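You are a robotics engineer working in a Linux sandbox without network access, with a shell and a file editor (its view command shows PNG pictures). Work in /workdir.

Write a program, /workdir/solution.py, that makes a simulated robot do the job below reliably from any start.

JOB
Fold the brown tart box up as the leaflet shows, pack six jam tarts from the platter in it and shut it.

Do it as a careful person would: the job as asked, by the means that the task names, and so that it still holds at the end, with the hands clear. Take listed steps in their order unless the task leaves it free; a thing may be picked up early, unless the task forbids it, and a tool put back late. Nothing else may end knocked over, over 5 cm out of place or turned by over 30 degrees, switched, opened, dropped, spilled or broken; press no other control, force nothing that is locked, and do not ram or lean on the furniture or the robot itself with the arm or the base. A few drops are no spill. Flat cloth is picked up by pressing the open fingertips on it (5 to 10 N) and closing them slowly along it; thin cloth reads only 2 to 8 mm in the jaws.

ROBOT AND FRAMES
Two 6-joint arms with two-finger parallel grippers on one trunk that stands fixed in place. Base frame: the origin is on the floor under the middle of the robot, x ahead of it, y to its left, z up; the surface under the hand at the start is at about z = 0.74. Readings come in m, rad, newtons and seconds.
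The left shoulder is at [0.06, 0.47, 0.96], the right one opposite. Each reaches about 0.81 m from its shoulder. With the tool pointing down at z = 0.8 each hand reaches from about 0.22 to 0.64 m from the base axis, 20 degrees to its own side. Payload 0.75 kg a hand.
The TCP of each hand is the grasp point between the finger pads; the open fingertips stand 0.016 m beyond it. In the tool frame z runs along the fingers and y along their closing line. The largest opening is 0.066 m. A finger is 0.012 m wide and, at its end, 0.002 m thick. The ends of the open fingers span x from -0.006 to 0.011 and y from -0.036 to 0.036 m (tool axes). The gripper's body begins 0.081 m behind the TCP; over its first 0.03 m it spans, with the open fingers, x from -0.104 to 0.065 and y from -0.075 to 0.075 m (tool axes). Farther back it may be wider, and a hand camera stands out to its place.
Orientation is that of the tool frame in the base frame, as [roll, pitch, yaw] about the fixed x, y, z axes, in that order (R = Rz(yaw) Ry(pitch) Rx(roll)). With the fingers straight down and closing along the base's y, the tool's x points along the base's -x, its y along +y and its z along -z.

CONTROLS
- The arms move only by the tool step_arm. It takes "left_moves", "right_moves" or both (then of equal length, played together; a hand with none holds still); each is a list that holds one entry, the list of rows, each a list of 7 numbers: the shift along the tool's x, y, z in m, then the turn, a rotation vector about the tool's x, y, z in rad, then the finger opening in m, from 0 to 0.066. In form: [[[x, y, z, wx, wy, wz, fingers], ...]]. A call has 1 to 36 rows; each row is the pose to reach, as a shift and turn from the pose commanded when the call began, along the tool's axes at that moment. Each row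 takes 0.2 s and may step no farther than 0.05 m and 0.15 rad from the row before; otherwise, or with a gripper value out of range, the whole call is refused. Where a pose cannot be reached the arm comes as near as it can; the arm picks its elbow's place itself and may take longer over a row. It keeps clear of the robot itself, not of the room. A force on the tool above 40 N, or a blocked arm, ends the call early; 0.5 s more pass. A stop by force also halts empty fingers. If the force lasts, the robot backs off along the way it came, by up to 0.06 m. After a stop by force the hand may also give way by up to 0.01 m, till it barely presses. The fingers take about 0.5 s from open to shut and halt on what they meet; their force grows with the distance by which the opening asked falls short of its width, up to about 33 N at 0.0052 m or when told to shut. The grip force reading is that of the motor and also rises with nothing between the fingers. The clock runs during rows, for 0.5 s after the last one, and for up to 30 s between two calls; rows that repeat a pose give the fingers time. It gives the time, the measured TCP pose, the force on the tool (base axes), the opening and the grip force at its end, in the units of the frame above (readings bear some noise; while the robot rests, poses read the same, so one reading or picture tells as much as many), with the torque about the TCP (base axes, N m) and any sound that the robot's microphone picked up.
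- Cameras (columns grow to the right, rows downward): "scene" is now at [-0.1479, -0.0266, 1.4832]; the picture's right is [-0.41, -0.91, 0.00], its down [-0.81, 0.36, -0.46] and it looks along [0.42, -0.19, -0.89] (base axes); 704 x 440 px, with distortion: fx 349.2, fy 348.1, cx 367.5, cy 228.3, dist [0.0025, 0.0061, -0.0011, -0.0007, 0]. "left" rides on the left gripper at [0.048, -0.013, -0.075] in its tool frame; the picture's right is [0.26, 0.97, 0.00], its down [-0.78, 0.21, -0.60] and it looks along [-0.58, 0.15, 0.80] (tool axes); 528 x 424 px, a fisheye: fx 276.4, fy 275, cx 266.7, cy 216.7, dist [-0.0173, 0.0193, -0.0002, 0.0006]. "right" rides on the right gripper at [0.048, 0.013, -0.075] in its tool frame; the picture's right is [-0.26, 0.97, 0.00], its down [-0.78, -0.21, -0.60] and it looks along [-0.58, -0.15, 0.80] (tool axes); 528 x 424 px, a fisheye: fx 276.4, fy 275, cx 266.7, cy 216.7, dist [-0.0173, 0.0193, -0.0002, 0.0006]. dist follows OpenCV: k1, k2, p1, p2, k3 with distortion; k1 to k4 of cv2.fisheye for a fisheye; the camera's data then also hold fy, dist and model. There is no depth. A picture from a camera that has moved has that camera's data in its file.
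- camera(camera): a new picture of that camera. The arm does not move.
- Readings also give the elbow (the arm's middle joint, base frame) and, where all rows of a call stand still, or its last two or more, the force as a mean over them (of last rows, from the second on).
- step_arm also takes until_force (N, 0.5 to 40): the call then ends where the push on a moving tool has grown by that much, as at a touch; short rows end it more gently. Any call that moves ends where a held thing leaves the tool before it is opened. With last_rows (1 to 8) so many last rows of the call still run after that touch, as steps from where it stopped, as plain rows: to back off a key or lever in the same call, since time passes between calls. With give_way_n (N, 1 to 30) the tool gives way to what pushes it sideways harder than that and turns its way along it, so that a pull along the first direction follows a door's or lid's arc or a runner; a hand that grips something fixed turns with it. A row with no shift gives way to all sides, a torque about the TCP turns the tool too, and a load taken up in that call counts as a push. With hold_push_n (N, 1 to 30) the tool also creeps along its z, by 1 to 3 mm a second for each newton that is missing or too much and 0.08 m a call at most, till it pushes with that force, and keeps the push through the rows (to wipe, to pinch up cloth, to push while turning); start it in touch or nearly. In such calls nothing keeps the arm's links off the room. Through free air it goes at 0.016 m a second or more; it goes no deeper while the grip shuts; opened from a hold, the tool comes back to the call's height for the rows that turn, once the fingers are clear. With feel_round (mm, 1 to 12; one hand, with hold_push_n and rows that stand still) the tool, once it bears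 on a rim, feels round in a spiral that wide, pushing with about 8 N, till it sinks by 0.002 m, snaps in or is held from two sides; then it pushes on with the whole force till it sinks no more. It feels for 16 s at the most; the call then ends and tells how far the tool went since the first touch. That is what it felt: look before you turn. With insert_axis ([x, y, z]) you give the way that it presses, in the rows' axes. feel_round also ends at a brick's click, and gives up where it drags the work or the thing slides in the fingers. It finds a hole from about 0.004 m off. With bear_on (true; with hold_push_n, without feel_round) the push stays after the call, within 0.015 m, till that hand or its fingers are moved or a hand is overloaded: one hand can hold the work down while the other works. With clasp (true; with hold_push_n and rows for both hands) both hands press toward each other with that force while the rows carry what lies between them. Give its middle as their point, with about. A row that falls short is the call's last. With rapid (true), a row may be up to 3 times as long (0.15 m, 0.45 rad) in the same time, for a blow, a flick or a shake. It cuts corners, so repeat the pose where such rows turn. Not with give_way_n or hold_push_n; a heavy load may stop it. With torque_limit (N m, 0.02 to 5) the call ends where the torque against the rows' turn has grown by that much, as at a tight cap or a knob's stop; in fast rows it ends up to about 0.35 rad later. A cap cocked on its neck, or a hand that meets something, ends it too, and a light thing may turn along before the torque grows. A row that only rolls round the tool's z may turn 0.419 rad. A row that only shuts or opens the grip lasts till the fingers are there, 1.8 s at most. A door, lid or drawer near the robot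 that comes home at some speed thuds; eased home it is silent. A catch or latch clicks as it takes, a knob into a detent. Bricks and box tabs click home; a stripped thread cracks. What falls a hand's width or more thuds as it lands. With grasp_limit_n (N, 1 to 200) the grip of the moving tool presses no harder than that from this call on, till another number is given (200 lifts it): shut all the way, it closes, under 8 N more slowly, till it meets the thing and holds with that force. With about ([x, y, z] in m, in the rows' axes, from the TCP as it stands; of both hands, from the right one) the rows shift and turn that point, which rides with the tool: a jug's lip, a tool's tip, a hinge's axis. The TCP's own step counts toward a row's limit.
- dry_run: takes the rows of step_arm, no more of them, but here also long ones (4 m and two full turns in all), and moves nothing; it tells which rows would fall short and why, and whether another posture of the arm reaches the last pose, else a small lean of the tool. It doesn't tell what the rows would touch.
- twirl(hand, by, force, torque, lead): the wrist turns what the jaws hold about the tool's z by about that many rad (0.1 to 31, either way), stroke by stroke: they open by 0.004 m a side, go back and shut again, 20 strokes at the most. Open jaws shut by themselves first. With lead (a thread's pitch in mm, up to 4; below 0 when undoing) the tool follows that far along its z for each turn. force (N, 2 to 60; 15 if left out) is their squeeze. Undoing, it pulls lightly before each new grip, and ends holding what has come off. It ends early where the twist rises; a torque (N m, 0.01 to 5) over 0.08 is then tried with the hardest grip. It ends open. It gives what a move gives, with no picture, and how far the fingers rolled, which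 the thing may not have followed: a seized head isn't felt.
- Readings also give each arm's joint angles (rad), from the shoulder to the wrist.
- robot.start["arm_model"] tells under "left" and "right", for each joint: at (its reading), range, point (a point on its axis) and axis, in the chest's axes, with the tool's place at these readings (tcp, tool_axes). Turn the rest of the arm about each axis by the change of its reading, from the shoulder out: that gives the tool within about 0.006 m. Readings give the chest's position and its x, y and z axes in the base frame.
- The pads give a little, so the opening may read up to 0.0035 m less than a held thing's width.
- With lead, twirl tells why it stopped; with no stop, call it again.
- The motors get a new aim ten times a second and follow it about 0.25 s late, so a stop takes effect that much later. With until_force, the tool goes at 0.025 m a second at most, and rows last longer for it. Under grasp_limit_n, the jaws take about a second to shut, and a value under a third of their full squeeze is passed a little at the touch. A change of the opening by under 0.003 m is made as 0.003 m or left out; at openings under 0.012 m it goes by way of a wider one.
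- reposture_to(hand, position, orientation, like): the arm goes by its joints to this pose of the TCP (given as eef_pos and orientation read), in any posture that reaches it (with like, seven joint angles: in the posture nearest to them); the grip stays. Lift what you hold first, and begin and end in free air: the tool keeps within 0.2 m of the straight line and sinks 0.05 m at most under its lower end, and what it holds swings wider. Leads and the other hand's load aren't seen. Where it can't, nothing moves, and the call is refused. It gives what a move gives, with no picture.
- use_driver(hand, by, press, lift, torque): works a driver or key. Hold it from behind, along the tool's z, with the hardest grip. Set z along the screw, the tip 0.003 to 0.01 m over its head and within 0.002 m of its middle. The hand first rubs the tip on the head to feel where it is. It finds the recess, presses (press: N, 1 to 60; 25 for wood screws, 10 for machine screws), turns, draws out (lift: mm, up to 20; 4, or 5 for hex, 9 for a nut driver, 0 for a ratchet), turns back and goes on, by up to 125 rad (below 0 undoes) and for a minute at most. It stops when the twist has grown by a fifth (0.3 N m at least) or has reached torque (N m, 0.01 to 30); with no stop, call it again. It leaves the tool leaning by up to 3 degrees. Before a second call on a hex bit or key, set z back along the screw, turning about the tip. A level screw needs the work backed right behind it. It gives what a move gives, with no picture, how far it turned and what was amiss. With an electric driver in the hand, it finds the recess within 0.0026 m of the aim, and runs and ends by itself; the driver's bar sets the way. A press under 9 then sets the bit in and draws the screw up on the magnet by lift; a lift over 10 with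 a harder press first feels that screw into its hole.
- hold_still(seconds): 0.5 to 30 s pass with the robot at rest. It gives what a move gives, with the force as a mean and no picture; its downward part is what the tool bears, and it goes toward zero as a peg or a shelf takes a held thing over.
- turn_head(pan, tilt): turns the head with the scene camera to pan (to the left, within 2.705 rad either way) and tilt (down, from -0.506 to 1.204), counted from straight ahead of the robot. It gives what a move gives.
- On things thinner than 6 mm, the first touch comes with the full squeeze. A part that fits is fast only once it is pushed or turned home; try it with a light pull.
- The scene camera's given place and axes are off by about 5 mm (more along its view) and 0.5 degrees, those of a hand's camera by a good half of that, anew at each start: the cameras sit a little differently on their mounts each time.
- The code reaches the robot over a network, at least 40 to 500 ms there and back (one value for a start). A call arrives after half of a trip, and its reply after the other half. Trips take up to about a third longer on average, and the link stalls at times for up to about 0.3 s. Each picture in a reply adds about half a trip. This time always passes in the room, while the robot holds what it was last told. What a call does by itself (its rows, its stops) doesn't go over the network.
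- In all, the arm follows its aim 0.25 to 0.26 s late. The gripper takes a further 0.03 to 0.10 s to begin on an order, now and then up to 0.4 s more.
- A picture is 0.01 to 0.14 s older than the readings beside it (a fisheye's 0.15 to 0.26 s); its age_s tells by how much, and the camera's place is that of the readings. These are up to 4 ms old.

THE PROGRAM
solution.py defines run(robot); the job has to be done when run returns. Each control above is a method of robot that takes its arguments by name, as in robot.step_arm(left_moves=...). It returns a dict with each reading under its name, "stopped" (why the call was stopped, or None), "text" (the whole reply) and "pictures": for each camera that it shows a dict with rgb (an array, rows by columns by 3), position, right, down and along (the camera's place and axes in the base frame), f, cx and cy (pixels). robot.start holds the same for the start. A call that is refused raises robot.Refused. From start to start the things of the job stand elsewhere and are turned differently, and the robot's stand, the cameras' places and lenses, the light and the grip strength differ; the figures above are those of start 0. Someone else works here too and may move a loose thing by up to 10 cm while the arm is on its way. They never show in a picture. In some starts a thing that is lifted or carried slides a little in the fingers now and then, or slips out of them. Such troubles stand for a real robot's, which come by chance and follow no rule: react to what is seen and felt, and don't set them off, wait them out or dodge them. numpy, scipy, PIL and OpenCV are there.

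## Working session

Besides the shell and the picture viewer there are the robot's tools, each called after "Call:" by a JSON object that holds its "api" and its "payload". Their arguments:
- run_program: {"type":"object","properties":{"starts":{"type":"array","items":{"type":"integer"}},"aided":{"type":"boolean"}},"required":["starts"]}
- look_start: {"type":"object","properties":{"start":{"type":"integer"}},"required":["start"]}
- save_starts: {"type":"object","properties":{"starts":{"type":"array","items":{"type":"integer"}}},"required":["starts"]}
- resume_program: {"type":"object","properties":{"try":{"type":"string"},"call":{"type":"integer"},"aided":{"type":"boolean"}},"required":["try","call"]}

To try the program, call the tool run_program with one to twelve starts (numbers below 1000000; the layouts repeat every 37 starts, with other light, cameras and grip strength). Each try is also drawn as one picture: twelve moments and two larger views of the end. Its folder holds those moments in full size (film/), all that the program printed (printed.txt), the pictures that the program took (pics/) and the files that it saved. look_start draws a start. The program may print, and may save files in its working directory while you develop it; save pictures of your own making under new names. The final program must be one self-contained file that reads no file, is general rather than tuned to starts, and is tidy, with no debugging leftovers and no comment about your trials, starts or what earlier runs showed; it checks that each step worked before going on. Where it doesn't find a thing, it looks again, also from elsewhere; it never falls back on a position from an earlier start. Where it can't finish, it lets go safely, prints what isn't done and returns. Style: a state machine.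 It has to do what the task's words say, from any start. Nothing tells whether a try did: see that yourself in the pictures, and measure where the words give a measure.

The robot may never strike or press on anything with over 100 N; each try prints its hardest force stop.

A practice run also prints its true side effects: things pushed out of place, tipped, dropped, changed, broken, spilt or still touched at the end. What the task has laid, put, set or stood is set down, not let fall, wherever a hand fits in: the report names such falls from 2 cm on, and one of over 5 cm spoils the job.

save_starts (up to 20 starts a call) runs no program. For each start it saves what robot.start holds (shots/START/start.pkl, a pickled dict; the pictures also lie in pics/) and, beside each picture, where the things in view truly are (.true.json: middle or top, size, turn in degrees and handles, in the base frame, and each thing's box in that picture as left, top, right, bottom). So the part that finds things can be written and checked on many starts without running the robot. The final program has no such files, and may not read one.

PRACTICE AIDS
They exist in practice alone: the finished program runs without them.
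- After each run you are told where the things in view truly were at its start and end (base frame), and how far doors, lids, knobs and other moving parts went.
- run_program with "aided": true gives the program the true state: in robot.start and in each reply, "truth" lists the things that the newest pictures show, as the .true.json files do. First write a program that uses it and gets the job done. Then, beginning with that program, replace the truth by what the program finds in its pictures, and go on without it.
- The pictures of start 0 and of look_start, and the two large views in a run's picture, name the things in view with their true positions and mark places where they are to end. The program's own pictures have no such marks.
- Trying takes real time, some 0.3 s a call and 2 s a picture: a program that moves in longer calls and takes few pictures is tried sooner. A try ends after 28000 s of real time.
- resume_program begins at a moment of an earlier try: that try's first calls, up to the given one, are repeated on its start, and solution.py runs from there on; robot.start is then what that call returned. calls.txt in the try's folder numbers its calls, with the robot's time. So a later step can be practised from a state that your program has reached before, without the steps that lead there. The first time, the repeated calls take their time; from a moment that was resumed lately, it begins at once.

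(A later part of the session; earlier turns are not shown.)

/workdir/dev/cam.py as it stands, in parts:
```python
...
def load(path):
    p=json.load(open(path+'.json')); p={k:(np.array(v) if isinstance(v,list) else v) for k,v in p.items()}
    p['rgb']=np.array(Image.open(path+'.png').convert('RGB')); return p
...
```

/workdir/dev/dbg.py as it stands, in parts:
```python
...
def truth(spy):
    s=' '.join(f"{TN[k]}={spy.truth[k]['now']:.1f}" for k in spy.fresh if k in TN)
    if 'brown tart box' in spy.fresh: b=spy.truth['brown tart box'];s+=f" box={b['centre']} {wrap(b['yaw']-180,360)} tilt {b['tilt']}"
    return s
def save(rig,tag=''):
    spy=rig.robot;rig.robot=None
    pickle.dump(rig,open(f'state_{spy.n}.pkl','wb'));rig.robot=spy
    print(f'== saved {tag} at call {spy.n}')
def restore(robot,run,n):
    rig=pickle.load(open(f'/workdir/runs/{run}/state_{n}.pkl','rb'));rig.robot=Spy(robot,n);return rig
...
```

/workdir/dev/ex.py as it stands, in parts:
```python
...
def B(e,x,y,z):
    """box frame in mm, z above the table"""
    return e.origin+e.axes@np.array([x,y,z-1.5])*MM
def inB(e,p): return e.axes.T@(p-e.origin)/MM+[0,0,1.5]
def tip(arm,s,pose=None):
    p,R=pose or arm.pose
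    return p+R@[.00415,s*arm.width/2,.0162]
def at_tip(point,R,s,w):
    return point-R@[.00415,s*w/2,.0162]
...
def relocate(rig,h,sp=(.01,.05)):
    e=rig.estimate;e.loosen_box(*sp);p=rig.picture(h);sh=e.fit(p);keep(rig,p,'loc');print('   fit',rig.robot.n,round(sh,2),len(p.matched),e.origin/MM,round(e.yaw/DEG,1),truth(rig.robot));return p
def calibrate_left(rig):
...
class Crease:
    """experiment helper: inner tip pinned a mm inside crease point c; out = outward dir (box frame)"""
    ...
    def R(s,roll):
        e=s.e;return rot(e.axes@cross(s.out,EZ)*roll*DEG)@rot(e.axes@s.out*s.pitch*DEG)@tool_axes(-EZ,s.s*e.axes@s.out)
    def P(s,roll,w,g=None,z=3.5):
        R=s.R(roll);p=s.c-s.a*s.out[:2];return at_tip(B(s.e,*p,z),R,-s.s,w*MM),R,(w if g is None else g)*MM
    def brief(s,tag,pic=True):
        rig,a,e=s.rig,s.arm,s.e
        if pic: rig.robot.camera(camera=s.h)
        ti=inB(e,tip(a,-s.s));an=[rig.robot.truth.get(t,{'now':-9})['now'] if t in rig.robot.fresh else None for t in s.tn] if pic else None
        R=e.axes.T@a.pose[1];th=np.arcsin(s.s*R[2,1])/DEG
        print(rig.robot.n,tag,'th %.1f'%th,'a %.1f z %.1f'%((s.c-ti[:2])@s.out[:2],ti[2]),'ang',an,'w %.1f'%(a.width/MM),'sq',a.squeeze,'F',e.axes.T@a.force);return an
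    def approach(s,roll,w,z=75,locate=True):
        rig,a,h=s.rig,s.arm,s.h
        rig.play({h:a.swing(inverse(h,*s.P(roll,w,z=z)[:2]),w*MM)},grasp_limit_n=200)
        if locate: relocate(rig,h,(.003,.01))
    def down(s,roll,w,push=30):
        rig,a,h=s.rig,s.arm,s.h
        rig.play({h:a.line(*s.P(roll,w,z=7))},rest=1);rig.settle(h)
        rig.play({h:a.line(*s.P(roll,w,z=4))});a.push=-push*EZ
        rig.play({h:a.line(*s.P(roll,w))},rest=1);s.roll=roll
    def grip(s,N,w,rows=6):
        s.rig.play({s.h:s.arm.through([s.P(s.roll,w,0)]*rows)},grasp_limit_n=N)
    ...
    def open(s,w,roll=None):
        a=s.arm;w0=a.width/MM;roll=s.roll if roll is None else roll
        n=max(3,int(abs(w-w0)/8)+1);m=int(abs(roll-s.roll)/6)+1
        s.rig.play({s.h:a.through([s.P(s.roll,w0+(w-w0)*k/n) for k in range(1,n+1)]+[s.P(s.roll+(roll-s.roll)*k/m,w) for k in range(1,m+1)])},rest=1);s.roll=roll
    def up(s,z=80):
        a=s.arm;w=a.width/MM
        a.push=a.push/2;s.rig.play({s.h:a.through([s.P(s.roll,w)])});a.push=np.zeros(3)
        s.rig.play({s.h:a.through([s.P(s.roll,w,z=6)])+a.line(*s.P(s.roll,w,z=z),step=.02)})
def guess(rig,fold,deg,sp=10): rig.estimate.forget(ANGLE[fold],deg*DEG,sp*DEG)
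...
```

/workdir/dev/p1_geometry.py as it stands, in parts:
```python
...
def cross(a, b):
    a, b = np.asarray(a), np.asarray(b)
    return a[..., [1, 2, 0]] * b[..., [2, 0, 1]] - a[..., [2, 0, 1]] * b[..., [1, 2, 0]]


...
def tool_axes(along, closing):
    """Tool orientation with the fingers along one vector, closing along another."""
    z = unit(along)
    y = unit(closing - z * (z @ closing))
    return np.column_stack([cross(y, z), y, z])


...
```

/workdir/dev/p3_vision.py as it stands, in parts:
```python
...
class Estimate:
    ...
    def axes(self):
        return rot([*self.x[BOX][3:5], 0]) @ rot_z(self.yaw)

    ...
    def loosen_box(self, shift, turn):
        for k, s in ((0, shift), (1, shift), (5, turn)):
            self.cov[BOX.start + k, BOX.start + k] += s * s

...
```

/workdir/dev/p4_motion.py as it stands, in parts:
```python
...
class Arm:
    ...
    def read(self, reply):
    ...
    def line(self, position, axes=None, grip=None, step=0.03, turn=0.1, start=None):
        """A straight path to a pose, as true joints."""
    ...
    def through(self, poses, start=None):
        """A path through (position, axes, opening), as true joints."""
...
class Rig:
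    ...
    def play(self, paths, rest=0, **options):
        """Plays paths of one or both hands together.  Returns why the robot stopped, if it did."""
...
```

Call:
{"api": "resume_program", "payload": {"try": "016_start2", "call": 20, "aided": true}}

```text
start 2: the program ran to its end; ended at 186 s after 136 calls; force stops 1, the hardest at 40 N; side effects: none; picture: runs/031_start2/film.png
truly, at the start (base frame, m): brown tart box middle [0.364, -0.248, 0.741], turned -178.0 degrees; jam tart middle [0.324, 0.174, 0.761], turned 148.0 degrees; brown tart box inside top [0.364, -0.249, 0.743], turned -178.0 degrees; jam tart middle [0.498, 0.214, 0.761], turned 138.0 degrees; jam tart middle [0.432, 0.111, 0.761], turned 108.0 degrees; jam tart middle [0.513, 0.132, 0.761], turned 150.0 degrees; jam tart middle [0.408, 0.195, 0.761], turned 125.0 degrees; jam tart middle [0.341, 0.089, 0.761], turned -176.0 degrees; brown tart box wall top middle [0.358, -0.1, 0.741], turned to 0.0 degrees (shut 90.0, open 0.0); brown tart box front wall middle [0.359, -0.124, 0.741], turned to -0.0 degrees (shut 90.0, open 0.0); brown tart box inner wall middle [0.357, -0.075, 0.741], turned to 0.0 degrees (shut 90.0, open 0.0); brown tart box right front ear middle [0.241, -0.127, 0.741], turned to 0.0 degrees (shut 90.0, open 0.0); brown tart box left front ear middle [0.477, -0.117, 0.741], turned to 0.0 degrees (shut 90.0, open 0.0); brown tart box right side middle [0.246, -0.253, 0.741], turned to 0.0 degrees (shut 90.0, open 0.0); platter middle [0.419, 0.152, 0.745], turned 104.0 degrees; brown tart box left side middle [0.482, -0.243, 0.741], turned to 0.0 degrees (shut 90.0, open 0.0)
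truly, at the end (base frame, m): brown tart box middle [0.357, -0.22, 0.742], turned 180.0 degrees; jam tart middle [0.324, 0.174, 0.761], turned 148.0 degrees; brown tart box inside top [0.357, -0.222, 0.743], turned 180.0 degrees; jam tart middle [0.498, 0.214, 0.761], turned 138.0 degrees; jam tart middle [0.432, 0.111, 0.761], turned 108.0 degrees; jam tart middle [0.513, 0.132, 0.761], turned 150.0 degrees; jam tart middle [0.408, 0.195, 0.761], turned 125.0 degrees; jam tart middle [0.341, 0.089, 0.761], turned -176.0 degrees; brown tart box lid flap middle [0.356, -0.575, 0.742], turned to 0.1 degrees (shut 90.0, open 0.0); brown tart box lid middle [0.356, -0.461, 0.742], turned to -0.0 degrees (shut 90.0, open 0.0); brown tart box left lid wing middle [0.465, -0.464, 0.742], turned to 0.1 degrees (shut 90.0, open 0.0); brown tart box right lid wing middle [0.248, -0.464, 0.742], turned to 0.1 degrees (shut 90.0, open 0.0); brown tart box back wall middle [0.357, -0.343, 0.742], turned to 0.0 degrees (shut 90.0, open 0.0); brown tart box left back ear middle [0.475, -0.343, 0.742], turned to 0.0 degrees (shut 90.0, open 0.0); brown tart box right back ear middle [0.239, -0.342, 0.742], turned to 0.0 degrees (shut 90.0, open 0.0); brown tart box left side middle [0.475, -0.22, 0.742], turned to 0.0 degrees (shut 90.0, open 0.0)
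truly, parts that move: brown tart box wall top turns from 90 (shut) to 0 (open) degrees: 0 at the start, 0 to 0 on the way, 0 at the end; brown tart box front wall turns from 90 (shut) to 0 (open) degrees: -0 at the start, -0 to -0 on the way, -0 at the end; brown tart box inner wall turns from 90 (shut) to 0 (open) degrees: 0 at the start, 0 to 0 on the way, 0 at the end; brown tart box right front ear turns from 90 (shut) to 0 (open) degrees: 0 at the start, 0 to 0 on the way, 0 at the end; brown tart box left front ear turns from 90 (shut) to 0 (open) degrees: 0 at the start, 0 to 0 on the way, 0 at the end; brown tart box right side turns from 90 (shut) to 0 (open) degrees: 0 at the start, 0 to 0 on the way, 0 at the end; brown tart box left side turns from 90 (shut) to 0 (open) degrees: 0 at the start, 0 to 0 on the way, 0 at the end; brown tart box back wall turns from 90 (shut) to 0 (open) degrees: -0 at the start, -0.1 to -0 on the way, 0 at the end
 5.1, 3)] rest [0.8]
   fit 47 1.0 89 [ 369.5  -243.88  741.51] 1.3 far wing=0.8 lid=0.0 far back ear=0.0 flap=0.1 back=-0.0 near wing=0.0 far side=0.0 box=[0.358, -0.246, 0.742] 1.0 tilt 0
57   seated th -2.7 a -5.6 z 3.1 ang [0.0] w 26.5 sq 5.4 F [ 8.88 -1.2  13.9 ]
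64   open th -3.6 a 5.8 z 3.2 ang [0.0] w 43.6 sq 0.6 F [-1.7  -0.06 20.8 ]
TRIAL a 3 N 10 extra 1.5 w0 37.4 sq0 4.6 w1 26.7 [(2, 3.4, 10)] rest [0.0]
   fit 69 1.0 91 [ 363.01 -241.84  741.51] 0.0 far wing=0.0 lid=0.0 far back ear=0.0 flap=0.1 back=-0.0 near wing=0.0 far side=0.0 near back ear=-0.0 box=[0.353, -0.244, 0.742] 0.0 tilt 0
80   seated th -2.5 a 8.0 z 3.4 ang [1.9] w 39.6 sq 3.5 F [ 8.2 -0.2 14.5]
   ! 83 step_arm ['stopped in row 6 (right hand): the force on the tool passed its limit at 40 N (the readings are from after the stop); the commanded pose is now the measured one']
84   open th -2.1 a 32.6 z 4.6 ang [-0.0] w 47.1 sq 0.0 F [-1.9 -0.1  5. ]
TRIAL a 14 N 25 extra 1.5 w0 46.7 sq0 4.2 w1 30.2 [] rest [-0.0]
   margin (np.float64(0.4190971370805102), -1)
   fit 89 1.0 59 [ 365.3  -241.62  741.51] -0.2 flap=0.1 lid=0.0 far wing=-0.0 near wing=0.0 back=-0.0 far back ear=0.0 near back ear=0.0 far side=0.0 box=[0.359, -0.244, 0.742] 0.0 tilt 0
100   seated th -3.1 a -1.4 z 2.5 ang [1.0] w 33.0 sq 3.7 F [ 1.73 -6.99 18.2 ]
   ! 107 step_arm ['stopped in row 1 (right hand): the held thing left the tool; the commanded pose is now the measured one']
109   open th -2.9 a 8.8 z 2.7 ang [0.3] w 48.1 sq 0.1 F [ 1.5   0.91 19.  ]
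TRIAL a 8 N 4 extra 1.5 w0 43.0 sq0 3.6 w1 33.0 [(2, 5.7, 3), (4, 7.2, 3)] rest [0.3]
   fit 114 1.0 55 [ 365.28 -234.3   741.51] -0.2 flap=0.3 lid=0.0 far wing=0.1 near wing=0.1 back=-0.0 far back ear=0.0 near back ear=0.0 far side=0.0 box=[0.358, -0.235, 0.742] 0.0 tilt 0
122   seated th -3.7 a -7.8 z 2.6 ang [0.0] w 25.4 sq 3.6 F [-0.97 -6.1  22.8 ]
131   open th -3.1 a 2.0 z 2.9 ang [0.0] w 43.3 sq 0.1 F [-1.9  -0.81 21.5 ]
TRIAL a 3 N 10 extra 1.5 w0 36.1 sq0 13.3 w1 25.2 [(2, 2.1, 8), (4, 3.9, 8)] rest [0.0]
   fit 136 0.24 62 [ 365.28 -234.3   741.51] -0.2 flap=0.0 lid=0.0 near wing=0.1 far wing=0.1 back=0.0 near back ear=0.0 far back ear=0.0 near side=0.0 box=[0.358, -0.226, 0.742] 0.0 tilt 0
145   seated th -3.1 a 3.5 z 2.9 ang [0.1] w 30.4 sq 3.1 F [-0.68 -5.6  22.5 ]
154   open th -2.6 a 14.7 z 2.7 ang [0.1] w 54.7 sq 0.1 F [-0.2  0.7 19.6]
TRIAL a 14 N 25 extra 1.5 w0 46.5 sq0 1.1 w1 30.0 [(2, 5.1, 22), (4, 7.0, 23)] rest [0.1]
== saved  at call 156
```

```bash
cd /workdir; grep -v ' fit ' runs/031_start2/printed.txt | cut -c1-260
```

```text
   margin (np.float64(0.032455672749971604), 1)
35   seated th -2.3 a 1.4 z 3.0 ang [2.1] w 33.1 sq 3.4 F [ 9.17 -0.94 15.2 ]
42   open th -3.0 a 10.7 z 2.7 ang [0.8] w 48.4 sq 0.2 F [-2.2  -0.02 20.4 ]
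TRIAL a 8 N 4 extra 1.5 w0 42.3 sq0 3.9 w1 33.1 [(2, 5.1, 3)] rest [0.8]
57   seated th -2.7 a -5.6 z 3.1 ang [0.0] w 26.5 sq 5.4 F [ 8.88 -1.2  13.9 ]
64   open th -3.6 a 5.8 z 3.2 ang [0.0] w 43.6 sq 0.6 F [-1.7  -0.06 20.8 ]
TRIAL a 3 N 10 extra 1.5 w0 37.4 sq0 4.6 w1 26.7 [(2, 3.4, 10)] rest [0.0]
80   seated th -2.5 a 8.0 z 3.4 ang [1.9] w 39.6 sq 3.5 F [ 8.2 -0.2 14.5]
   ! 83 step_arm ['stopped in row 6 (right hand): the force on the tool passed its limit at 40 N (the readings are from after the stop); the commanded pose is now the measured one']
84   open th -2.1 a 32.6 z 4.6 ang [-0.0] w 47.1 sq 0.0 F [-1.9 -0.1  5. ]
TRIAL a 14 N 25 extra 1.5 w0 46.7 sq0 4.2 w1 30.2 [] rest [-0.0]
   margin (np.float64(0.4190971370805102), -1)
100   seated th -3.1 a -1.4 z 2.5 ang [1.0] w 33.0 sq 3.7 F [ 1.73 -6.99 18.2 ]
   ! 107 step_arm ['stopped in row 1 (right hand): the held thing left the tool; the commanded pose is now the measured one']
109   open th -2.9 a 8.8 z 2.7 ang [0.3] w 48.1 sq 0.1 F [ 1.5   0.91 19.  ]
TRIAL a 8 N 4 extra 1.5 w0 43.0 sq0 3.6 w1 33.0 [(2, 5.7, 3), (4, 7.2, 3)] rest [0.3]
122   seated th -3.7 a -7.8 z 2.6 ang [0.0] w 25.4 sq 3.6 F [-0.97 -6.1  22.8 ]
131   open th -3.1 a 2.0 z 2.9 ang [0.0] w 43.3 sq 0.1 F [-1.9  -0.81 21.5 ]
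TRIAL a 3 N 10 extra 1.5 w0 36.1 sq0 13.3 w1 25.2 [(2, 2.1, 8), (4, 3.9, 8)] rest [0.0]
145   seated th -3.1 a 3.5 z 2.9 ang [0.1] w 30.4 sq 3.1 F [-0.68 -5.6  22.5 ]
154   open th -2.6 a 14.7 z 2.7 ang [0.1] w 54.7 sq 0.1 F [-0.2  0.7 19.6]
TRIAL a 14 N 25 extra 1.5 w0 46.5 sq0 1.1 w1 30.0 [(2, 5.1, 22), (4, 7.0, 23)] rest [0.1]
== saved  at call 156
```

```bash
cd /workdir; python - <<'E'
s=open('dev/ex.py').read()
s=s.replace("""        R=s.R(roll);p=s.c-s.a*s.out[:2];return at_tip(B(s.e,*p,z),R,-s.s,w*MM),R,(w if g is None else g)*MM""",
"""        R=s.R(roll);p=s.c-s.a*s.out[:2];k=-np.sign(R[2,0])*.005 if abs(s.pitch)>1e-6 else 0
        flat=s.e.axes@tool_axes(-EZ,s.s*s.out)[:,0]
        return at_tip(B(s.e,*p,z)+k*(flat-R[:,0]),R,-s.s,w*MM),R,(w if g is None else g)*MM""")
open('dev/ex.py','w').write(s)
E
cat > solution.py <<'E'
import sys;sys.path.insert(0,'/workdir/dev')
from ex import *
def trial(c,L,a_,N,pitches):
    rig=c.rig;a=c.arm;h=c.h;c.a=a_;d=L+a_;r0=-2.4/d/DEG;c.pitch=pitches[0]
    c.approach(r0,d+5,z=60);c.down(r0,d+5,36);c.grip(4,d,8);w0=a.width
    rig.play({h:a.through([c.P(r0+.5,a.width/MM,0)]*3)},grasp_limit_n=N);w1=a.width;log=[]
    for p in pitches[1:]:
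        ps=[]
        for pp in np.linspace(c.pitch,p,int(abs(p-c.pitch)/5)+2)[1:]: c.pitch=pp;ps.append(c.P(r0+1,a.width/MM,0))
        rig.play({h:a.through(ps)});c.brief('  pitch %d'%p)
    for r in (0,2,4,6,8,10,12,14,16,18,20):
        w=a.width;stop=rig.play({h:a.through([c.P(r,w/MM,0)])});c.roll=r
        if stop or a.width<w-2.5*MM: break
        if r>=2: rig.robot.camera(camera=h);log.append((r,rig.robot.truth[c.tn[0]]['now'],round(a.squeeze)))
    a.push=a.push/2;p,R=a.aimed_pose;rig.play({h:a.line(p,R,a.width+.004)});a.push=0*EZ;rig.play({h:a.line(p+.01*EZ,R,a.width+.004)+a.line(p+.04*EZ,R,.066)})
    an=c.brief('  open')
    print('TRIAL a',a_,'N',N,'pitches',pitches,'w0 %.1f w1 %.1f'%(w0/MM,w1/MM),log,'rest',an)
    return an[0]
def run(robot):
    rig=restore(robot,'016_start2',20)
    e=rig.estimate;h='right';a=rig.arms[h]
    c=Crease(rig,h,(96.5,0),EX,8,['left side'],rolls=(-5,25))
    for a_,N,ex in ((10,8,(0,25)),(10,8,(-25,25)),(10,8,(0,25,-25,25,0))):
        if trial(c,43.5,a_,N,ex)>3: break
    c=Crease(rig,h,(91.8,-250),EX,8,['left lid wing'],rolls=(-5,25),sign=-1)
    for a_,N,ex in ((10,8,(0,25)),(10,8,(-25,25)),(10,8,(0,25,-25,25,0))):
        if trial(c,35.5,a_,N,ex)>3: break
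    save(rig)
E
```

```text
(no output)
```

Call:
{"api": "resume_program", "payload": {"try": "016_start2", "call": 20, "aided": true}}

```text
start 2: the program ran to its end; ended at 184 s after 140 calls; force stops 0; side effects: none; picture: runs/032_start2/film.png
truly, at the start (base frame, m): brown tart box middle [0.364, -0.248, 0.741], turned -178.0 degrees; jam tart middle [0.324, 0.174, 0.761], turned 148.0 degrees; brown tart box inside top [0.364, -0.249, 0.743], turned -178.0 degrees; jam tart middle [0.498, 0.214, 0.761], turned 138.0 degrees; jam tart middle [0.432, 0.111, 0.761], turned 108.0 degrees; jam tart middle [0.513, 0.132, 0.761], turned 150.0 degrees; jam tart middle [0.408, 0.195, 0.761], turned 125.0 degrees; jam tart middle [0.341, 0.089, 0.761], turned -176.0 degrees; brown tart box wall top middle [0.358, -0.1, 0.741], turned to 0.0 degrees (shut 90.0, open 0.0); brown tart box front wall middle [0.359, -0.124, 0.741], turned to -0.0 degrees (shut 90.0, open 0.0); brown tart box inner wall middle [0.357, -0.075, 0.741], turned to 0.0 degrees (shut 90.0, open 0.0); brown tart box right front ear middle [0.241, -0.127, 0.741], turned to 0.0 degrees (shut 90.0, open 0.0); brown tart box left front ear middle [0.477, -0.117, 0.741], turned to 0.0 degrees (shut 90.0, open 0.0); brown tart box right side middle [0.246, -0.253, 0.741], turned to 0.0 degrees (shut 90.0, open 0.0); platter middle [0.419, 0.152, 0.745], turned 104.0 degrees; brown tart box left side middle [0.482, -0.243, 0.741], turned to 0.0 degrees (shut 90.0, open 0.0)
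truly, at the end (base frame, m): brown tart box middle [0.352, -0.25, 0.742], turned -177.0 degrees; jam tart middle [0.324, 0.174, 0.761], turned 148.0 degrees; brown tart box inside top [0.352, -0.252, 0.743], turned -177.0 degrees; jam tart middle [0.498, 0.214, 0.761], turned 138.0 degrees; jam tart middle [0.432, 0.111, 0.761], turned 108.0 degrees; jam tart middle [0.513, 0.132, 0.761], turned 150.0 degrees; jam tart middle [0.408, 0.195, 0.761], turned 125.0 degrees; jam tart middle [0.341, 0.089, 0.761], turned -176.0 degrees; brown tart box left lid wing middle [0.474, -0.488, 0.742], turned to 1.0 degrees (shut 90.0, open 0.0); brown tart box lid middle [0.365, -0.491, 0.741], turned to 0.0 degrees (shut 90.0, open 0.0); brown tart box left back ear middle [0.476, -0.366, 0.742], turned to 0.0 degrees (shut 90.0, open 0.0); brown tart box lid flap middle [0.371, -0.604, 0.742], turned to 0.1 degrees (shut 90.0, open 0.0); brown tart box back wall middle [0.359, -0.373, 0.742], turned to -0.0 degrees (shut 90.0, open 0.0); brown tart box right lid wing middle [0.256, -0.5, 0.741], turned to 0.0 degrees (shut 90.0, open 0.0); brown tart box left side middle [0.47, -0.244, 0.742], turned to 0.5 degrees (shut 90.0, open 0.0); brown tart box right back ear middle [0.241, -0.379, 0.742], turned to 0.0 degrees (shut 90.0, open 0.0)
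truly, parts that move: brown tart box wall top turns from 90 (shut) to 0 (open) degrees: 0 at the start, 0 to 0 on the way, -0 at the end; brown tart box front wall turns from 90 (shut) to 0 (open) degrees: -0 at the start, -0 to -0 on the way, 0 at the end; brown tart box inner wall turns from 90 (shut) to 0 (open) degrees: 0 at the start, 0 to 0 on the way, -0 at the end; brown tart box right front ear turns from 90 (shut) to 0 (open) degrees: 0 at the start, 0 to 0 on the way, 0 at the end; brown tart box left front ear turns from 90 (shut) to 0 (open) degrees: 0 at the start, 0 to 0 on the way, 0 at the end; brown tart box right side turns from 90 (shut) to 0 (open) degrees: 0 at the start, 0 to 0 on the way, 0 at the end; brown tart box left side turns from 90 (shut) to 0 (open) degrees: 0 at the start, 0 to 7 on the way, 0.5 at the end; brown tart box back wall turns from 90 (shut) to 0 (open) degrees: -0 at the start, -0 to -0 on the way, -0 at the end
5 th -1.4 a 7.0 z 5.8 ang [1.8] w 48.5 sq 8.2 F [ 2.13  0.59 19.5 ]
65   open th 6.0 a 16.5 z 44.2 ang [0.4] w 66.0 sq 0.1 F [-0.41 -0.18 -1.9 ]
TRIAL a 10 N 8 pitches (-25, 25) w0 56.2 w1 54.9 [(2, 5.4, 8), (4, 6.9, 7)] rest [0.4]
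   fit 68 0.98 128 [ 365.05 -251.97  741.51] 3.4 far side=0.4 far back ear=0.0 far front ear=0.0 front=0.0 back=-0.0 top=-0.0 inner=-0.0 near side=0.0 box=[0.355, -0.251, 0.742] 4.0 tilt 0
79   pitch 25 th -1.1 a 8.1 z 6.0 ang [2.1] w 49.1 sq 5.7 F [ 2.67  1.14 17.6 ]
81   pitch -25 th -1.3 a 7.2 z 6.6 ang [1.5] w 48.4 sq 9.0 F [-0.32 -0.38 21.2 ]
83   pitch 25 th -1.0 a 7.2 z 5.9 ang [1.5] w 48.1 sq 8.1 F [ 3.29  1.41 17.9 ]
85   pitch 0 th -1.1 a 6.7 z 4.3 ang [1.1] w 47.8 sq 7.8 F [ 2.07  1.08 18.2 ]
94   open th 6.2 a 18.2 z 44.7 ang [0.5] w 66.0 sq 0.1 F [-0.57  0.53 -0.7 ]
TRIAL a 10 N 8 pitches (0, 25, -25, 25, 0) w0 49.1 w1 49.1 [(2, 4.6, 7), (4, 6.5, 7)] rest [0.5]
   margin (np.float64(0.024676222214700533), -1)
   fit 97 0.91 240 [ 363.1  -253.1   741.51] 3.6 far wing=0.0 lid=-0.0 far back ear=0.0 flap=0.0 back=0.0 near wing=-0.0 far side=0.5 near back ear=0.0 box=[0.353, -0.251, 0.742] 4.0 tilt 0
107   pitch 25 th -1.9 a 9.6 z 4.9 ang [2.1] w 45.2 sq 9.5 F [-0.99  0.16 22.8 ]
114   open th 4.1 a 19.5 z 43.2 ang [1.0] w 66.0 sq 0.0 F [-0.01 -0.1  -1.8 ]
TRIAL a 10 N 8 pitches (0, 25) w0 45.6 w1 45.4 [(2, 5.8, 8)] rest [1.0]
   fit 117 0.99 115 [ 364.97 -253.84  741.51] 3.9 far wing=1.0 lid=0.0 far back ear=0.0 flap=0.1 back=-0.0 near wing=0.0 far side=0.5 near back ear=0.0 box=[0.353, -0.251, 0.742] 3.0 tilt 0
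124   pitch 25 th -1.3 a 6.6 z 4.9 ang [2.5] w 39.9 sq 7.6 F [ 2.41  1.54 18.  ]
133   open th 5.9 a 23.5 z 47.1 ang [0.9] w 65.7 sq 0.0 F [-0.09  0.11 -2.1 ]
TRIAL a 10 N 8 pitches (-25, 25) w0 47.6 w1 40.6 [(2, 6.2, 6), (4, 0.9, 0)] rest [0.9]
   fit 136 0.91 241 [ 362.94 -251.2   741.5 ] 3.6 far wing=0.9 lid=0.0 far back ear=0.0 flap=0.1 back=-0.0 near wing=0.0 far side=0.5 box=[0.353, -0.25, 0.742] 3.0 tilt 0
147   pitch 25 th -2.1 a 9.8 z 4.6 ang [1.4] w 43.2 sq 6.3 F [-2.23  1.24 23.1 ]
149   pitch -25 th -1.6 a 9.5 z 5.6 ang [1.6] w 42.6 sq 5.4 F [-0.14 -0.59 19.6 ]
151   pitch 25 th -1.9 a 8.9 z 4.9 ang [1.5] w 42.3 sq 6.0 F [ 0.42  0.37 20.9 ]
153   pitch 0 th -2.0 a 8.8 z 3.2 ang [0.6] w 42.1 sq 5.7 F [ 2.2  -0.14 19.4 ]
160   open th 4.2 a 22.3 z 45.5 ang [1.0] w 66.0 sq 0.2 F [-0.03 -0.5  -1.8 ]
TRIAL a 10 N 8 pitches (0, 25, -25, 25, 0) w0 43.4 w1 43.6 [(2, 5.0, 6)] rest [1.0]
== saved  at call 160
```

```bash
cd /workdir
cat > /tmp/lay.py <<'E'
import json,glob,numpy as np
for n in range(37):
    f=glob.glob(f'/workdir/shots/{n}/pics/*scene.true.json')[0];T=json.load(open(f))
    T=T if isinstance(T,list) else T.get('things',T)
    b=[t for t in T if t['name']=='brown tart box'];p=[t for t in T if t['name']=='platter']
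    if not b or not p: print(n,'missing',len(b),len(p));continue
    b,p=b[0],p[0];y=np.radians(p['yaw']);R=np.array([[np.cos(y),-np.sin(y)],[np.sin(y),np.cos(y)]]);s=np.array(p['size'][:2])/2
    C=np.array([[1,1],[1,-1],[-1,-1],[-1,1]])*s@R.T+p['centre'][:2]
    ta=np.array([t['centre'][:2] for t in T if t['name']=='jam tart'])
    dl=np.linalg.norm(ta-[.06,.47],axis=1);dr=np.linalg.norm(ta-[.06,-.47],axis=1)
    k=C[:,1].argmin()
    print(n,'box %.2f %.2f %4d'%(*b['centre'][:2],(b['yaw'])%360-180),'platter %.2f %.2f %4d'%(*p['centre'][:2],p['yaw']),'miny %.2f at x %.2f'%(C[k,1],C[k,0]),'tarts',len(ta),'dl max %.2f'%dl.max(),'dr min %.2f max %.2f'%(dr.min(),dr.max()))
E
python /tmp/lay.py
```

```text
0 box 0.30 -0.30    0 platter 0.44 0.08  125 miny -0.07 at x 0.37 tarts 6 dl max 0.60 dr min 0.56 max 0.76
1 box 0.37 -0.09    0 platter 0.50 0.23  107 miny 0.11 at x 0.39 tarts 6 dl max 0.59 dr min 0.73 max 0.92
2 box 0.36 -0.25    2 platter 0.42 0.15  104 miny 0.04 at x 0.31 tarts 6 dl max 0.57 dr min 0.63 max 0.81
3 box 0.44 -0.21   -7 platter 0.53 0.11   -3 miny -0.03 at x 0.61 tarts 6 dl max 0.68 dr min 0.65 max 0.84
4 box 0.41 -0.04  -25 platter 0.38 0.28   74 miny 0.16 at x 0.49 tarts 6 dl max 0.47 dr min 0.76 max 0.87
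5 box 0.44 -0.23   10 platter 0.37 0.12  -92 miny 0.03 at x 0.50 tarts 6 dl max 0.56 dr min 0.59 max 0.75
6 box 0.37 -0.24   10 platter 0.37 0.10  -93 miny 0.01 at x 0.50 tarts 6 dl max 0.58 dr min 0.57 max 0.73
7 missing 1 0
8 box 0.43 -0.11   -4 platter 0.45 0.25   19 miny 0.10 at x 0.41 tarts 6 dl max 0.54 dr min 0.73 max 0.91
9 box 0.45 -0.12   17 platter 0.57 0.22 -168 miny 0.07 at x 0.52 tarts 6 dl max 0.66 dr min 0.77 max 0.95
10 box 0.40 -0.14    4 platter 0.41 0.25   39 miny 0.09 at x 0.43 tarts 6 dl max 0.51 dr min 0.73 max 0.88
11 box 0.38 -0.28  -28 platter 0.39 0.14  166 miny -0.02 at x 0.44 tarts 6 dl max 0.56 dr min 0.60 max 0.78
12 box 0.38 -0.30  -34 platter 0.38 0.15  -27 miny -0.01 at x 0.40 tarts 6 dl max 0.53 dr min 0.61 max 0.79
13 box 0.48 -0.27   18 platter 0.41 0.12  155 miny -0.04 at x 0.43 tarts 6 dl max 0.57 dr min 0.60 max 0.78
14 box 0.32 -0.25    8 platter 0.45 0.10  113 miny -0.03 at x 0.35 tarts 6 dl max 0.61 dr min 0.59 max 0.79
15 box 0.40 -0.21    1 platter 0.45 0.15  -23 miny -0.01 at x 0.47 tarts 6 dl max 0.57 dr min 0.64 max 0.82
16 box 0.33 -0.12   10 platter 0.44 0.18 -142 miny 0.02 at x 0.46 tarts 6 dl max 0.57 dr min 0.69 max 0.83
17 box 0.44 -0.09   -1 platter 0.46 0.24  116 miny 0.11 at x 0.38 tarts 6 dl max 0.54 dr min 0.72 max 0.92
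18 box 0.35 -0.06   -7 platter 0.40 0.30  -43 miny 0.14 at x 0.37 tarts 6 dl max 0.45 dr min 0.74 max 0.94
19 box 0.35 -0.29   -4 platter 0.38 0.08  -82 miny -0.03 at x 0.26 tarts 6 dl max 0.59 dr min 0.55 max 0.72
20 box 0.41 -0.18  -31 platter 0.41 0.19 -123 miny 0.05 at x 0.47 tarts 6 dl max 0.54 dr min 0.70 max 0.80
21 box 0.30 -0.18    5 platter 0.43 0.15   60 miny 0.01 at x 0.50 tarts 6 dl max 0.58 dr min 0.68 max 0.77
22 box 0.43 -0.22    5 platter 0.47 0.12 -103 miny 0.01 at x 0.58 tarts 6 dl max 0.64 dr min 0.65 max 0.80
23 box 0.50 -0.22   12 platter 0.52 0.21 -107 miny 0.09 at x 0.63 tarts 6 dl max 0.62 dr min 0.76 max 0.89
24 box 0.54 -0.24   -8 platter 0.51 0.21   76 miny 0.10 at x 0.62 tarts 6 dl max 0.61 dr min 0.75 max 0.89
25 box 0.36 -0.20    3 platter 0.38 0.16   44 miny -0.00 at x 0.41 tarts 6 dl max 0.54 dr min 0.64 max 0.77
26 box 0.44 -0.12  -27 platter 0.42 0.17   99 miny 0.07 at x 0.30 tarts 6 dl max 0.55 dr min 0.65 max 0.83
27 box 0.34 -0.25  -31 platter 0.37 0.21  175 miny 0.07 at x 0.45 tarts 6 dl max 0.49 dr min 0.66 max 0.85
28 box 0.49 -0.28   17 platter 0.46 0.14  -40 miny -0.01 at x 0.44 tarts 6 dl max 0.57 dr min 0.64 max 0.83
29 box 0.40 -0.11  -23 platter 0.51 0.29  114 miny 0.16 at x 0.42 tarts 6 dl max 0.57 dr min 0.78 max 0.98
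30 box 0.44 -0.32   -3 platter 0.39 0.07  105 miny -0.04 at x 0.29 tarts 6 dl max 0.59 dr min 0.54 max 0.73
31 missing 1 0
32 box 0.31 -0.27  -31 platter 0.36 0.17  -26 miny 0.02 at x 0.38 tarts 6 dl max 0.50 dr min 0.62 max 0.80
33 box 0.31 -0.26  -21 platter 0.39 0.12   40 miny -0.04 at x 0.41 tarts 6 dl max 0.57 dr min 0.61 max 0.75
34 box 0.30 -0.30    6 platter 0.41 0.16 -144 miny -0.00 at x 0.42 tarts 6 dl max 0.57 dr min 0.65 max 0.80
35 box 0.49 -0.23  -17 platter 0.56 0.14  130 miny -0.01 at x 0.51 tarts 6 dl max 0.67 dr min 0.69 max 0.89
36 box 0.42 -0.28  -23 platter 0.45 0.10  -75 miny -0.02 at x 0.35 tarts 6 dl max 0.63 dr min 0.60 max 0.79
```

```bash
cd /workdir; cat > solution.py <<'E'
import sys;sys.path.insert(0,'/workdir/dev')
from ex import *
def trial(c,L,a_,N,depth,ph):
    rig=c.rig;a=c.arm;h=c.h;c.a=a_;d=L*np.cos(ph*DEG)+a_;r0=np.arcsin((L*np.sin(ph*DEG)-depth)/d)/DEG
    c.approach(r0,d+6,z=60);c.down(r0,d+6,45);c.grip(4,d,8);w0=a.width
    rig.play({h:a.through([c.P(r0+.5,a.width/MM,0)]*3)},grasp_limit_n=N);w1=a.width;log=[]
    rig.robot.camera(camera=h);ph0=rig.robot.truth[c.tn[0]]['now'];dep=L*np.sin(ph0*DEG)-(inB(rig.estimate,tip(a,c.s))-inB(rig.estimate,tip(a,-c.s)))[2]
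    for r in r0+np.array((3,6,8,10,12,14,16)):
        w=a.width;stop=rig.play({h:a.through([c.P(r,w/MM,0)])});c.roll=r
        if stop or a.width<w-3.5*MM: break
        rig.robot.camera(camera=h);ph1=rig.robot.truth[c.tn[0]]['now'];log.append('%.1f/%.1f/%.0f'%(ph1,L*np.sin(ph1*DEG)-(inB(rig.estimate,tip(a,c.s))-inB(rig.estimate,tip(a,-c.s)))[2],a.squeeze))
    a.push=a.push/2;p,R=a.aimed_pose;rig.play({h:a.line(p,R,a.width+.004)});a.push=0*EZ;rig.play({h:a.line(p+.01*EZ,R,a.width+.004)+a.line(p+.04*EZ,R,.066)})
    rig.robot.camera(camera=h);an=rig.robot.truth[c.tn[0]]['now']
    print('TRIAL a',a_,'N',N,'depth',depth,'%.1f'%dep,'w0 %.1f w1 %.1f'%(w0/MM,w1/MM),ph0,' '.join(log),'rest',an)
    return an
def run(robot):
    rig=restore(robot,'029_start2',208)
    e=rig.estimate;h='right';a=rig.arms[h]
    guess(rig,'far front ear',78.7,1);guess(rig,'far side',10.5,1);e.loosen_box(.01,.02)
    c=Crease(rig,h,(96.5,0),EX,8,['left side'],rolls=(-5,25));ph=10.5
    for dp in (1.5,2.5,3.2,4,5,6.5):
        ph=trial(c,43.5,9,9,dp,ph);guess(rig,'far side',ph,1)
E
sed -i "s/keep(rig,p,'loc');print('   fit',rig.robot.n,round(sh,2),len(p.matched),e.origin\/MM,round(e.yaw\/DEG,1),truth(rig.robot));return p/keep(rig,p,'loc');VERB and print('   fit',rig.robot.n,round(sh,2),len(p.matched),e.origin\/MM,round(e.yaw\/DEG,1),truth(rig.robot));return p/; 2i VERB=0" dev/ex.py
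```

```text
(no output)
```

Call:
{"api": "resume_program", "payload": {"try": "029_start2", "call": 208, "aided": true}}

```text
start 2: the program ran to its end; ended at 360 s after 166 calls; force stops 0; side effects: none; picture: runs/033_start2/film.png
truly, at the start (base frame, m): brown tart box middle [0.364, -0.248, 0.741], turned -178.0 degrees; jam tart middle [0.324, 0.174, 0.761], turned 148.0 degrees; brown tart box inside top [0.364, -0.249, 0.743], turned -178.0 degrees; jam tart middle [0.498, 0.214, 0.761], turned 138.0 degrees; jam tart middle [0.432, 0.111, 0.761], turned 108.0 degrees; jam tart middle [0.513, 0.132, 0.761], turned 150.0 degrees; jam tart middle [0.408, 0.195, 0.761], turned 125.0 degrees; jam tart middle [0.341, 0.089, 0.761], turned -176.0 degrees; brown tart box wall top middle [0.358, -0.1, 0.741], turned to 0.0 degrees (shut 90.0, open 0.0); brown tart box front wall middle [0.359, -0.124, 0.741], turned to -0.0 degrees (shut 90.0, open 0.0); brown tart box inner wall middle [0.357, -0.075, 0.741], turned to 0.0 degrees (shut 90.0, open 0.0); brown tart box right front ear middle [0.241, -0.127, 0.741], turned to 0.0 degrees (shut 90.0, open 0.0); brown tart box left front ear middle [0.477, -0.117, 0.741], turned to 0.0 degrees (shut 90.0, open 0.0); brown tart box right side middle [0.246, -0.253, 0.741], turned to 0.0 degrees (shut 90.0, open 0.0); platter middle [0.419, 0.152, 0.745], turned 104.0 degrees; brown tart box left side middle [0.482, -0.243, 0.741], turned to 0.0 degrees (shut 90.0, open 0.0)
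truly, at the end (base frame, m): brown tart box middle [0.334, -0.278, 0.741], turned -175.0 degrees; jam tart middle [0.324, 0.174, 0.761], turned 148.0 degrees; brown tart box inside top [0.334, -0.28, 0.743], turned -175.0 degrees; jam tart middle [0.498, 0.214, 0.761], turned 138.0 degrees; jam tart middle [0.432, 0.111, 0.761], turned 108.0 degrees; jam tart middle [0.513, 0.132, 0.761], turned 150.0 degrees; jam tart middle [0.408, 0.195, 0.761], turned 125.0 degrees; jam tart middle [0.341, 0.089, 0.761], turned -176.0 degrees; brown tart box left side middle [0.451, -0.267, 0.747], turned to 13.6 degrees (shut 90.0, open 0.0); brown tart box left front ear middle [0.435, -0.165, 0.772], turned to 78.6 degrees (shut 90.0, open 0.0); brown tart box left back ear middle [0.462, -0.389, 0.747], turned to 0.0 degrees (shut 90.0, open 0.0); brown tart box front wall middle [0.323, -0.155, 0.742], turned to 0.1 degrees (shut 90.0, open 0.0); brown tart box back wall middle [0.345, -0.401, 0.741], turned to -0.0 degrees (shut 90.0, open 0.0); brown tart box wall top middle [0.321, -0.13, 0.742], turned to 0.0 degrees (shut 90.0, open 0.0); brown tart box inner wall middle [0.318, -0.106, 0.742], turned to -0.0 degrees (shut 90.0, open 0.0); brown tart box right side middle [0.216, -0.288, 0.742], turned to 0.0 degrees (shut 90.0, open 0.0)
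truly, parts that move: brown tart box wall top turns from 90 (shut) to 0 (open) degrees: 0 at the start, 0 to 0 on the way, 0 at the end; brown tart box front wall turns from 90 (shut) to 0 (open) degrees: -0 at the start, -0 to 0.1 on the way, 0.1 at the end; brown tart box inner wall turns from 90 (shut) to 0 (open) degrees: 0 at the start, 0 to 0 on the way, -0 at the end; brown tart box right front ear turns from 90 (shut) to 0 (open) degrees: 0 at the start, 0 to 0.1 on the way, 0.1 at the end; brown tart box left front ear turns from 90 (shut) to 0 (open) degrees: 0 at the start, 0 to 78.7 on the way, 78.6 at the end; brown tart box right side turns from 90 (shut) to 0 (open) degrees: 0 at the start, 0 to 0 on the way, 0 at the end; brown tart box left side turns from 90 (shut) to 0 (open) degrees: 0 at the start, 0 to 33.9 on the way, 13.6 at the end; brown tart box left back ear turns from 90 (shut) to 0 (open) degrees: 0 at the start, 0 to 0 on the way, 0 at the end
   margin (np.float64(0.23558400060624138), -1)
TRIAL a 9 N 9 depth 1.5 2.4 w0 51.7 w1 51.7 11.3 14.6/2.5/9 17.5/2.0/8 rest 13.0
TRIAL a 9 N 9 depth 2.5 3.2 w0 51.5 w1 51.3 13.6 16.7/3.4/6 20.4/3.3/9 22.9/3.4/8 25.4/3.5/8 27.5/3.4/7 rest 11.7
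TRIAL a 9 N 9 depth 3.2 3.4 w0 53.3 w1 53.0 12.4 15.3/3.5/9 19.3/3.6/8 21.5/3.7/7 24.3/3.7/7 26.9/3.6/9 28.5/3.4/8 rest 11.5
TRIAL a 9 N 9 depth 4 4.4 w0 53.4 w1 53.2 12.1 15.6/4.4/10 19.1/4.6/8 21.6/4.6/7 24.0/4.5/6 26.6/4.6/9 29.3/4.6/8 31.7/4.6/8 rest 11.9
TRIAL a 9 N 9 depth 5 5.0 w0 55.1 w1 54.9 12.4 15.7/5.1/8 19.3/5.3/8 22.4/5.3/7 24.6/5.3/6 27.4/5.3/9 30.3/5.4/8 32.5/5.5/7 rest 12.7
TRIAL a 9 N 9 depth 6.5 6.6 w0 56.0 w1 55.8 13.4 16.3/6.7/9 20.1/6.8/8 22.6/6.9/8 25.8/6.9/10 28.5/7.0/8 31.2/7.0/8 33.9/7.0/7 rest 13.6
```

```bash
cd /workdir; cat > solution.py <<'E'
import sys;sys.path.insert(0,'/workdir/dev')
from ex import *
def sweep(c,L,a_):
    rig=c.rig;a=c.arm;h=c.h;c.a=a_;d=L+a_;w=d+4;e=rig.estimate
    c.approach(0,w,z=60);c.down(0,w,36);ax=e.axes@cross(c.out,EZ)
    for dz in list(np.arange(1.5,-1.6,-.375))+list(np.arange(-1.125,1.6,.375)):
        r=(dz-3)/w/DEG;rig.play({h:a.through([c.P(r,w)])});c.roll=r
        ti,to=inB(e,tip(a,-c.s)),inB(e,tip(a,c.s))
        print('%.2f dz %.2f zi %.2f zo %.2f T %.2f Fz %.1f'%(dz,to[2]-ti[2]+3,ti[2],to[2],np.array(rig.reply[h+'_torque'])@ax,a.force[2]))
    c.up(60)
def run(robot):
    rig=restore(robot,'016_start2',20)
    e=rig.estimate;h='right';a=rig.arms[h]
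    sweep(Crease(rig,h,(96.5,0),EX,8,['left side'],rolls=(-5,25)),43.5,14)
    sweep(Crease(rig,h,(0,-338.5),-EY,8,['lid flap'],rolls=(-5,25)),35.3,20)
E
```

```text
(no output)
```

Call:
{"api": "resume_program", "payload": {"try": "016_start2", "call": 20, "aided": true}}

```text
start 2: the program ran to its end; ended at 90 s after 58 calls; force stops 0; side effects: none; picture: runs/034_start2/film.png
truly, at the start (base frame, m): brown tart box middle [0.364, -0.248, 0.741], turned -178.0 degrees; jam tart middle [0.324, 0.174, 0.761], turned 148.0 degrees; brown tart box inside top [0.364, -0.249, 0.743], turned -178.0 degrees; jam tart middle [0.498, 0.214, 0.761], turned 138.0 degrees; jam tart middle [0.432, 0.111, 0.761], turned 108.0 degrees; jam tart middle [0.513, 0.132, 0.761], turned 150.0 degrees; jam tart middle [0.408, 0.195, 0.761], turned 125.0 degrees; jam tart middle [0.341, 0.089, 0.761], turned -176.0 degrees; brown tart box wall top middle [0.358, -0.1, 0.741], turned to 0.0 degrees (shut 90.0, open 0.0); brown tart box front wall middle [0.359, -0.124, 0.741], turned to -0.0 degrees (shut 90.0, open 0.0); brown tart box inner wall middle [0.357, -0.075, 0.741], turned to 0.0 degrees (shut 90.0, open 0.0); brown tart box right front ear middle [0.241, -0.127, 0.741], turned to 0.0 degrees (shut 90.0, open 0.0); brown tart box left front ear middle [0.477, -0.117, 0.741], turned to 0.0 degrees (shut 90.0, open 0.0); brown tart box right side middle [0.246, -0.253, 0.741], turned to 0.0 degrees (shut 90.0, open 0.0); platter middle [0.419, 0.152, 0.745], turned 104.0 degrees; brown tart box left side middle [0.482, -0.243, 0.741], turned to 0.0 degrees (shut 90.0, open 0.0)
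truly, at the end (base frame, m): brown tart box middle [0.364, -0.248, 0.742], turned -178.0 degrees; jam tart middle [0.324, 0.174, 0.761], turned 148.0 degrees; brown tart box inside top [0.364, -0.249, 0.743], turned -178.0 degrees; jam tart middle [0.498, 0.214, 0.761], turned 138.0 degrees; jam tart middle [0.432, 0.111, 0.761], turned 108.0 degrees; jam tart middle [0.513, 0.132, 0.761], turned 150.0 degrees; jam tart middle [0.408, 0.195, 0.761], turned 125.0 degrees; jam tart middle [0.341, 0.089, 0.761], turned -176.0 degrees; brown tart box lid flap middle [0.378, -0.602, 0.742], turned to 0.1 degrees (shut 90.0, open 0.0); brown tart box lid middle [0.374, -0.489, 0.741], turned to 0.0 degrees (shut 90.0, open 0.0); brown tart box right lid wing middle [0.265, -0.496, 0.742], turned to 0.0 degrees (shut 90.0, open 0.0); brown tart box left lid wing middle [0.483, -0.487, 0.742], turned to 0.0 degrees (shut 90.0, open 0.0); brown tart box back wall middle [0.369, -0.371, 0.741], turned to -0.0 degrees (shut 90.0, open 0.0); brown tart box right back ear middle [0.251, -0.375, 0.742], turned to 0.0 degrees (shut 90.0, open 0.0); brown tart box left back ear middle [0.487, -0.365, 0.742], turned to 0.0 degrees (shut 90.0, open 0.0); brown tart box right side middle [0.246, -0.253, 0.741], turned to -0.0 degrees (shut 90.0, open 0.0)
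truly, parts that move: brown tart box wall top turns from 90 (shut) to 0 (open) degrees: 0 at the start, 0 to 0 on the way, -0 at the end; brown tart box front wall turns from 90 (shut) to 0 (open) degrees: -0 at the start, -0 to -0 on the way, 0 at the end; brown tart box inner wall turns from 90 (shut) to 0 (open) degrees: 0 at the start, 0 to 0 on the way, -0 at the end; brown tart box right front ear turns from 90 (shut) to 0 (open) degrees: 0 at the start, 0 to 0 on the way, 0 at the end; brown tart box left front ear turns from 90 (shut) to 0 (open) degrees: 0 at the start, 0 to 0 on the way, 0 at the end; brown tart box right side turns from 90 (shut) to 0 (open) degrees: 0 at the start, 0 to 0 on the way, -0 at the end; brown tart box left side turns from 90 (shut) to 0 (open) degrees: 0 at the start, 0 to 0 on the way, 0 at the end; brown tart box back wall turns from 90 (shut) to 0 (open) degrees: -0 at the start, -0 to -0 on the way, -0 at the end
   margin (np.float64(0.2847870544051222), -1)
1.50 dz 2.32 zi 4.32 zo 3.64 T -0.42 Fz 20.1
1.12 dz 1.71 zi 4.31 zo 3.02 T -0.41 Fz 19.9
0.75 dz 1.71 zi 4.31 zo 3.02 T -0.43 Fz 18.3
0.38 dz 1.29 zi 4.31 zo 2.60 T -0.42 Fz 19.1
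0.00 dz 0.98 zi 4.21 zo 2.19 T -0.44 Fz 19.7
-0.38 dz 0.43 zi 4.16 zo 1.59 T -0.44 Fz 19.9
-0.75 dz -0.14 zi 4.56 zo 1.42 T 0.72 Fz 20.3
-1.12 dz -0.15 zi 4.57 zo 1.43 T 0.70 Fz 20.6
-1.50 dz -0.46 zi 4.88 zo 1.43 T 0.74 Fz 21.1
-1.12 dz -0.46 zi 4.88 zo 1.43 T 0.70 Fz 21.1
-0.75 dz -0.25 zi 4.60 zo 1.35 T 0.64 Fz 21.1
-0.38 dz -0.13 zi 4.47 zo 1.33 T 0.63 Fz 21.3
0.00 dz 0.11 zi 4.28 zo 1.39 T 0.60 Fz 19.4
0.38 dz 0.29 zi 4.12 zo 1.42 T 0.04 Fz 18.4
0.75 dz 0.84 zi 4.13 zo 1.97 T -0.61 Fz 19.4
1.12 dz 1.33 zi 4.19 zo 2.53 T -0.66 Fz 20.3
1.50 dz 1.34 zi 4.20 zo 2.54 T -0.64 Fz 20.0
   margin (np.float64(0.45661746586005125), -1)
1.50 dz 1.57 zi 2.92 zo 1.48 T -0.53 Fz 19.8
1.12 dz 1.00 zi 3.00 zo 1.00 T -0.52 Fz 18.9
0.75 dz 0.89 zi 3.04 zo 0.92 T -0.52 Fz 20.6
0.38 dz 0.40 zi 3.00 zo 0.40 T -0.49 Fz 19.7
0.00 dz 0.28 zi 2.94 zo 0.22 T -0.49 Fz 19.0
-0.38 dz 0.01 zi 3.02 zo 0.04 T 0.61 Fz 21.0
-0.75 dz -0.39 zi 3.34 zo -0.04 T 0.75 Fz 21.5
-1.12 dz -0.77 zi 3.67 zo -0.10 T 0.79 Fz 22.4
-1.50 dz -1.04 zi 3.96 zo -0.09 T 0.78 Fz 22.7
-1.12 dz -1.04 zi 3.96 zo -0.09 T 0.68 Fz 22.6
-0.75 dz -0.80 zi 3.67 zo -0.12 T 0.63 Fz 22.8
-0.38 dz -0.63 zi 3.52 zo -0.12 T 0.61 Fz 21.8
0.00 dz -0.42 zi 3.25 zo -0.18 T 0.61 Fz 22.1
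0.38 dz 0.12 zi 2.87 zo -0.01 T -0.42 Fz 22.8
0.75 dz 0.21 zi 2.94 zo 0.15 T -0.66 Fz 20.2
1.12 dz 0.66 zi 2.71 zo 0.37 T -0.67 Fz 20.4
1.50 dz 1.27 zi 2.71 zo 0.98 T -0.66 Fz 20.5
```

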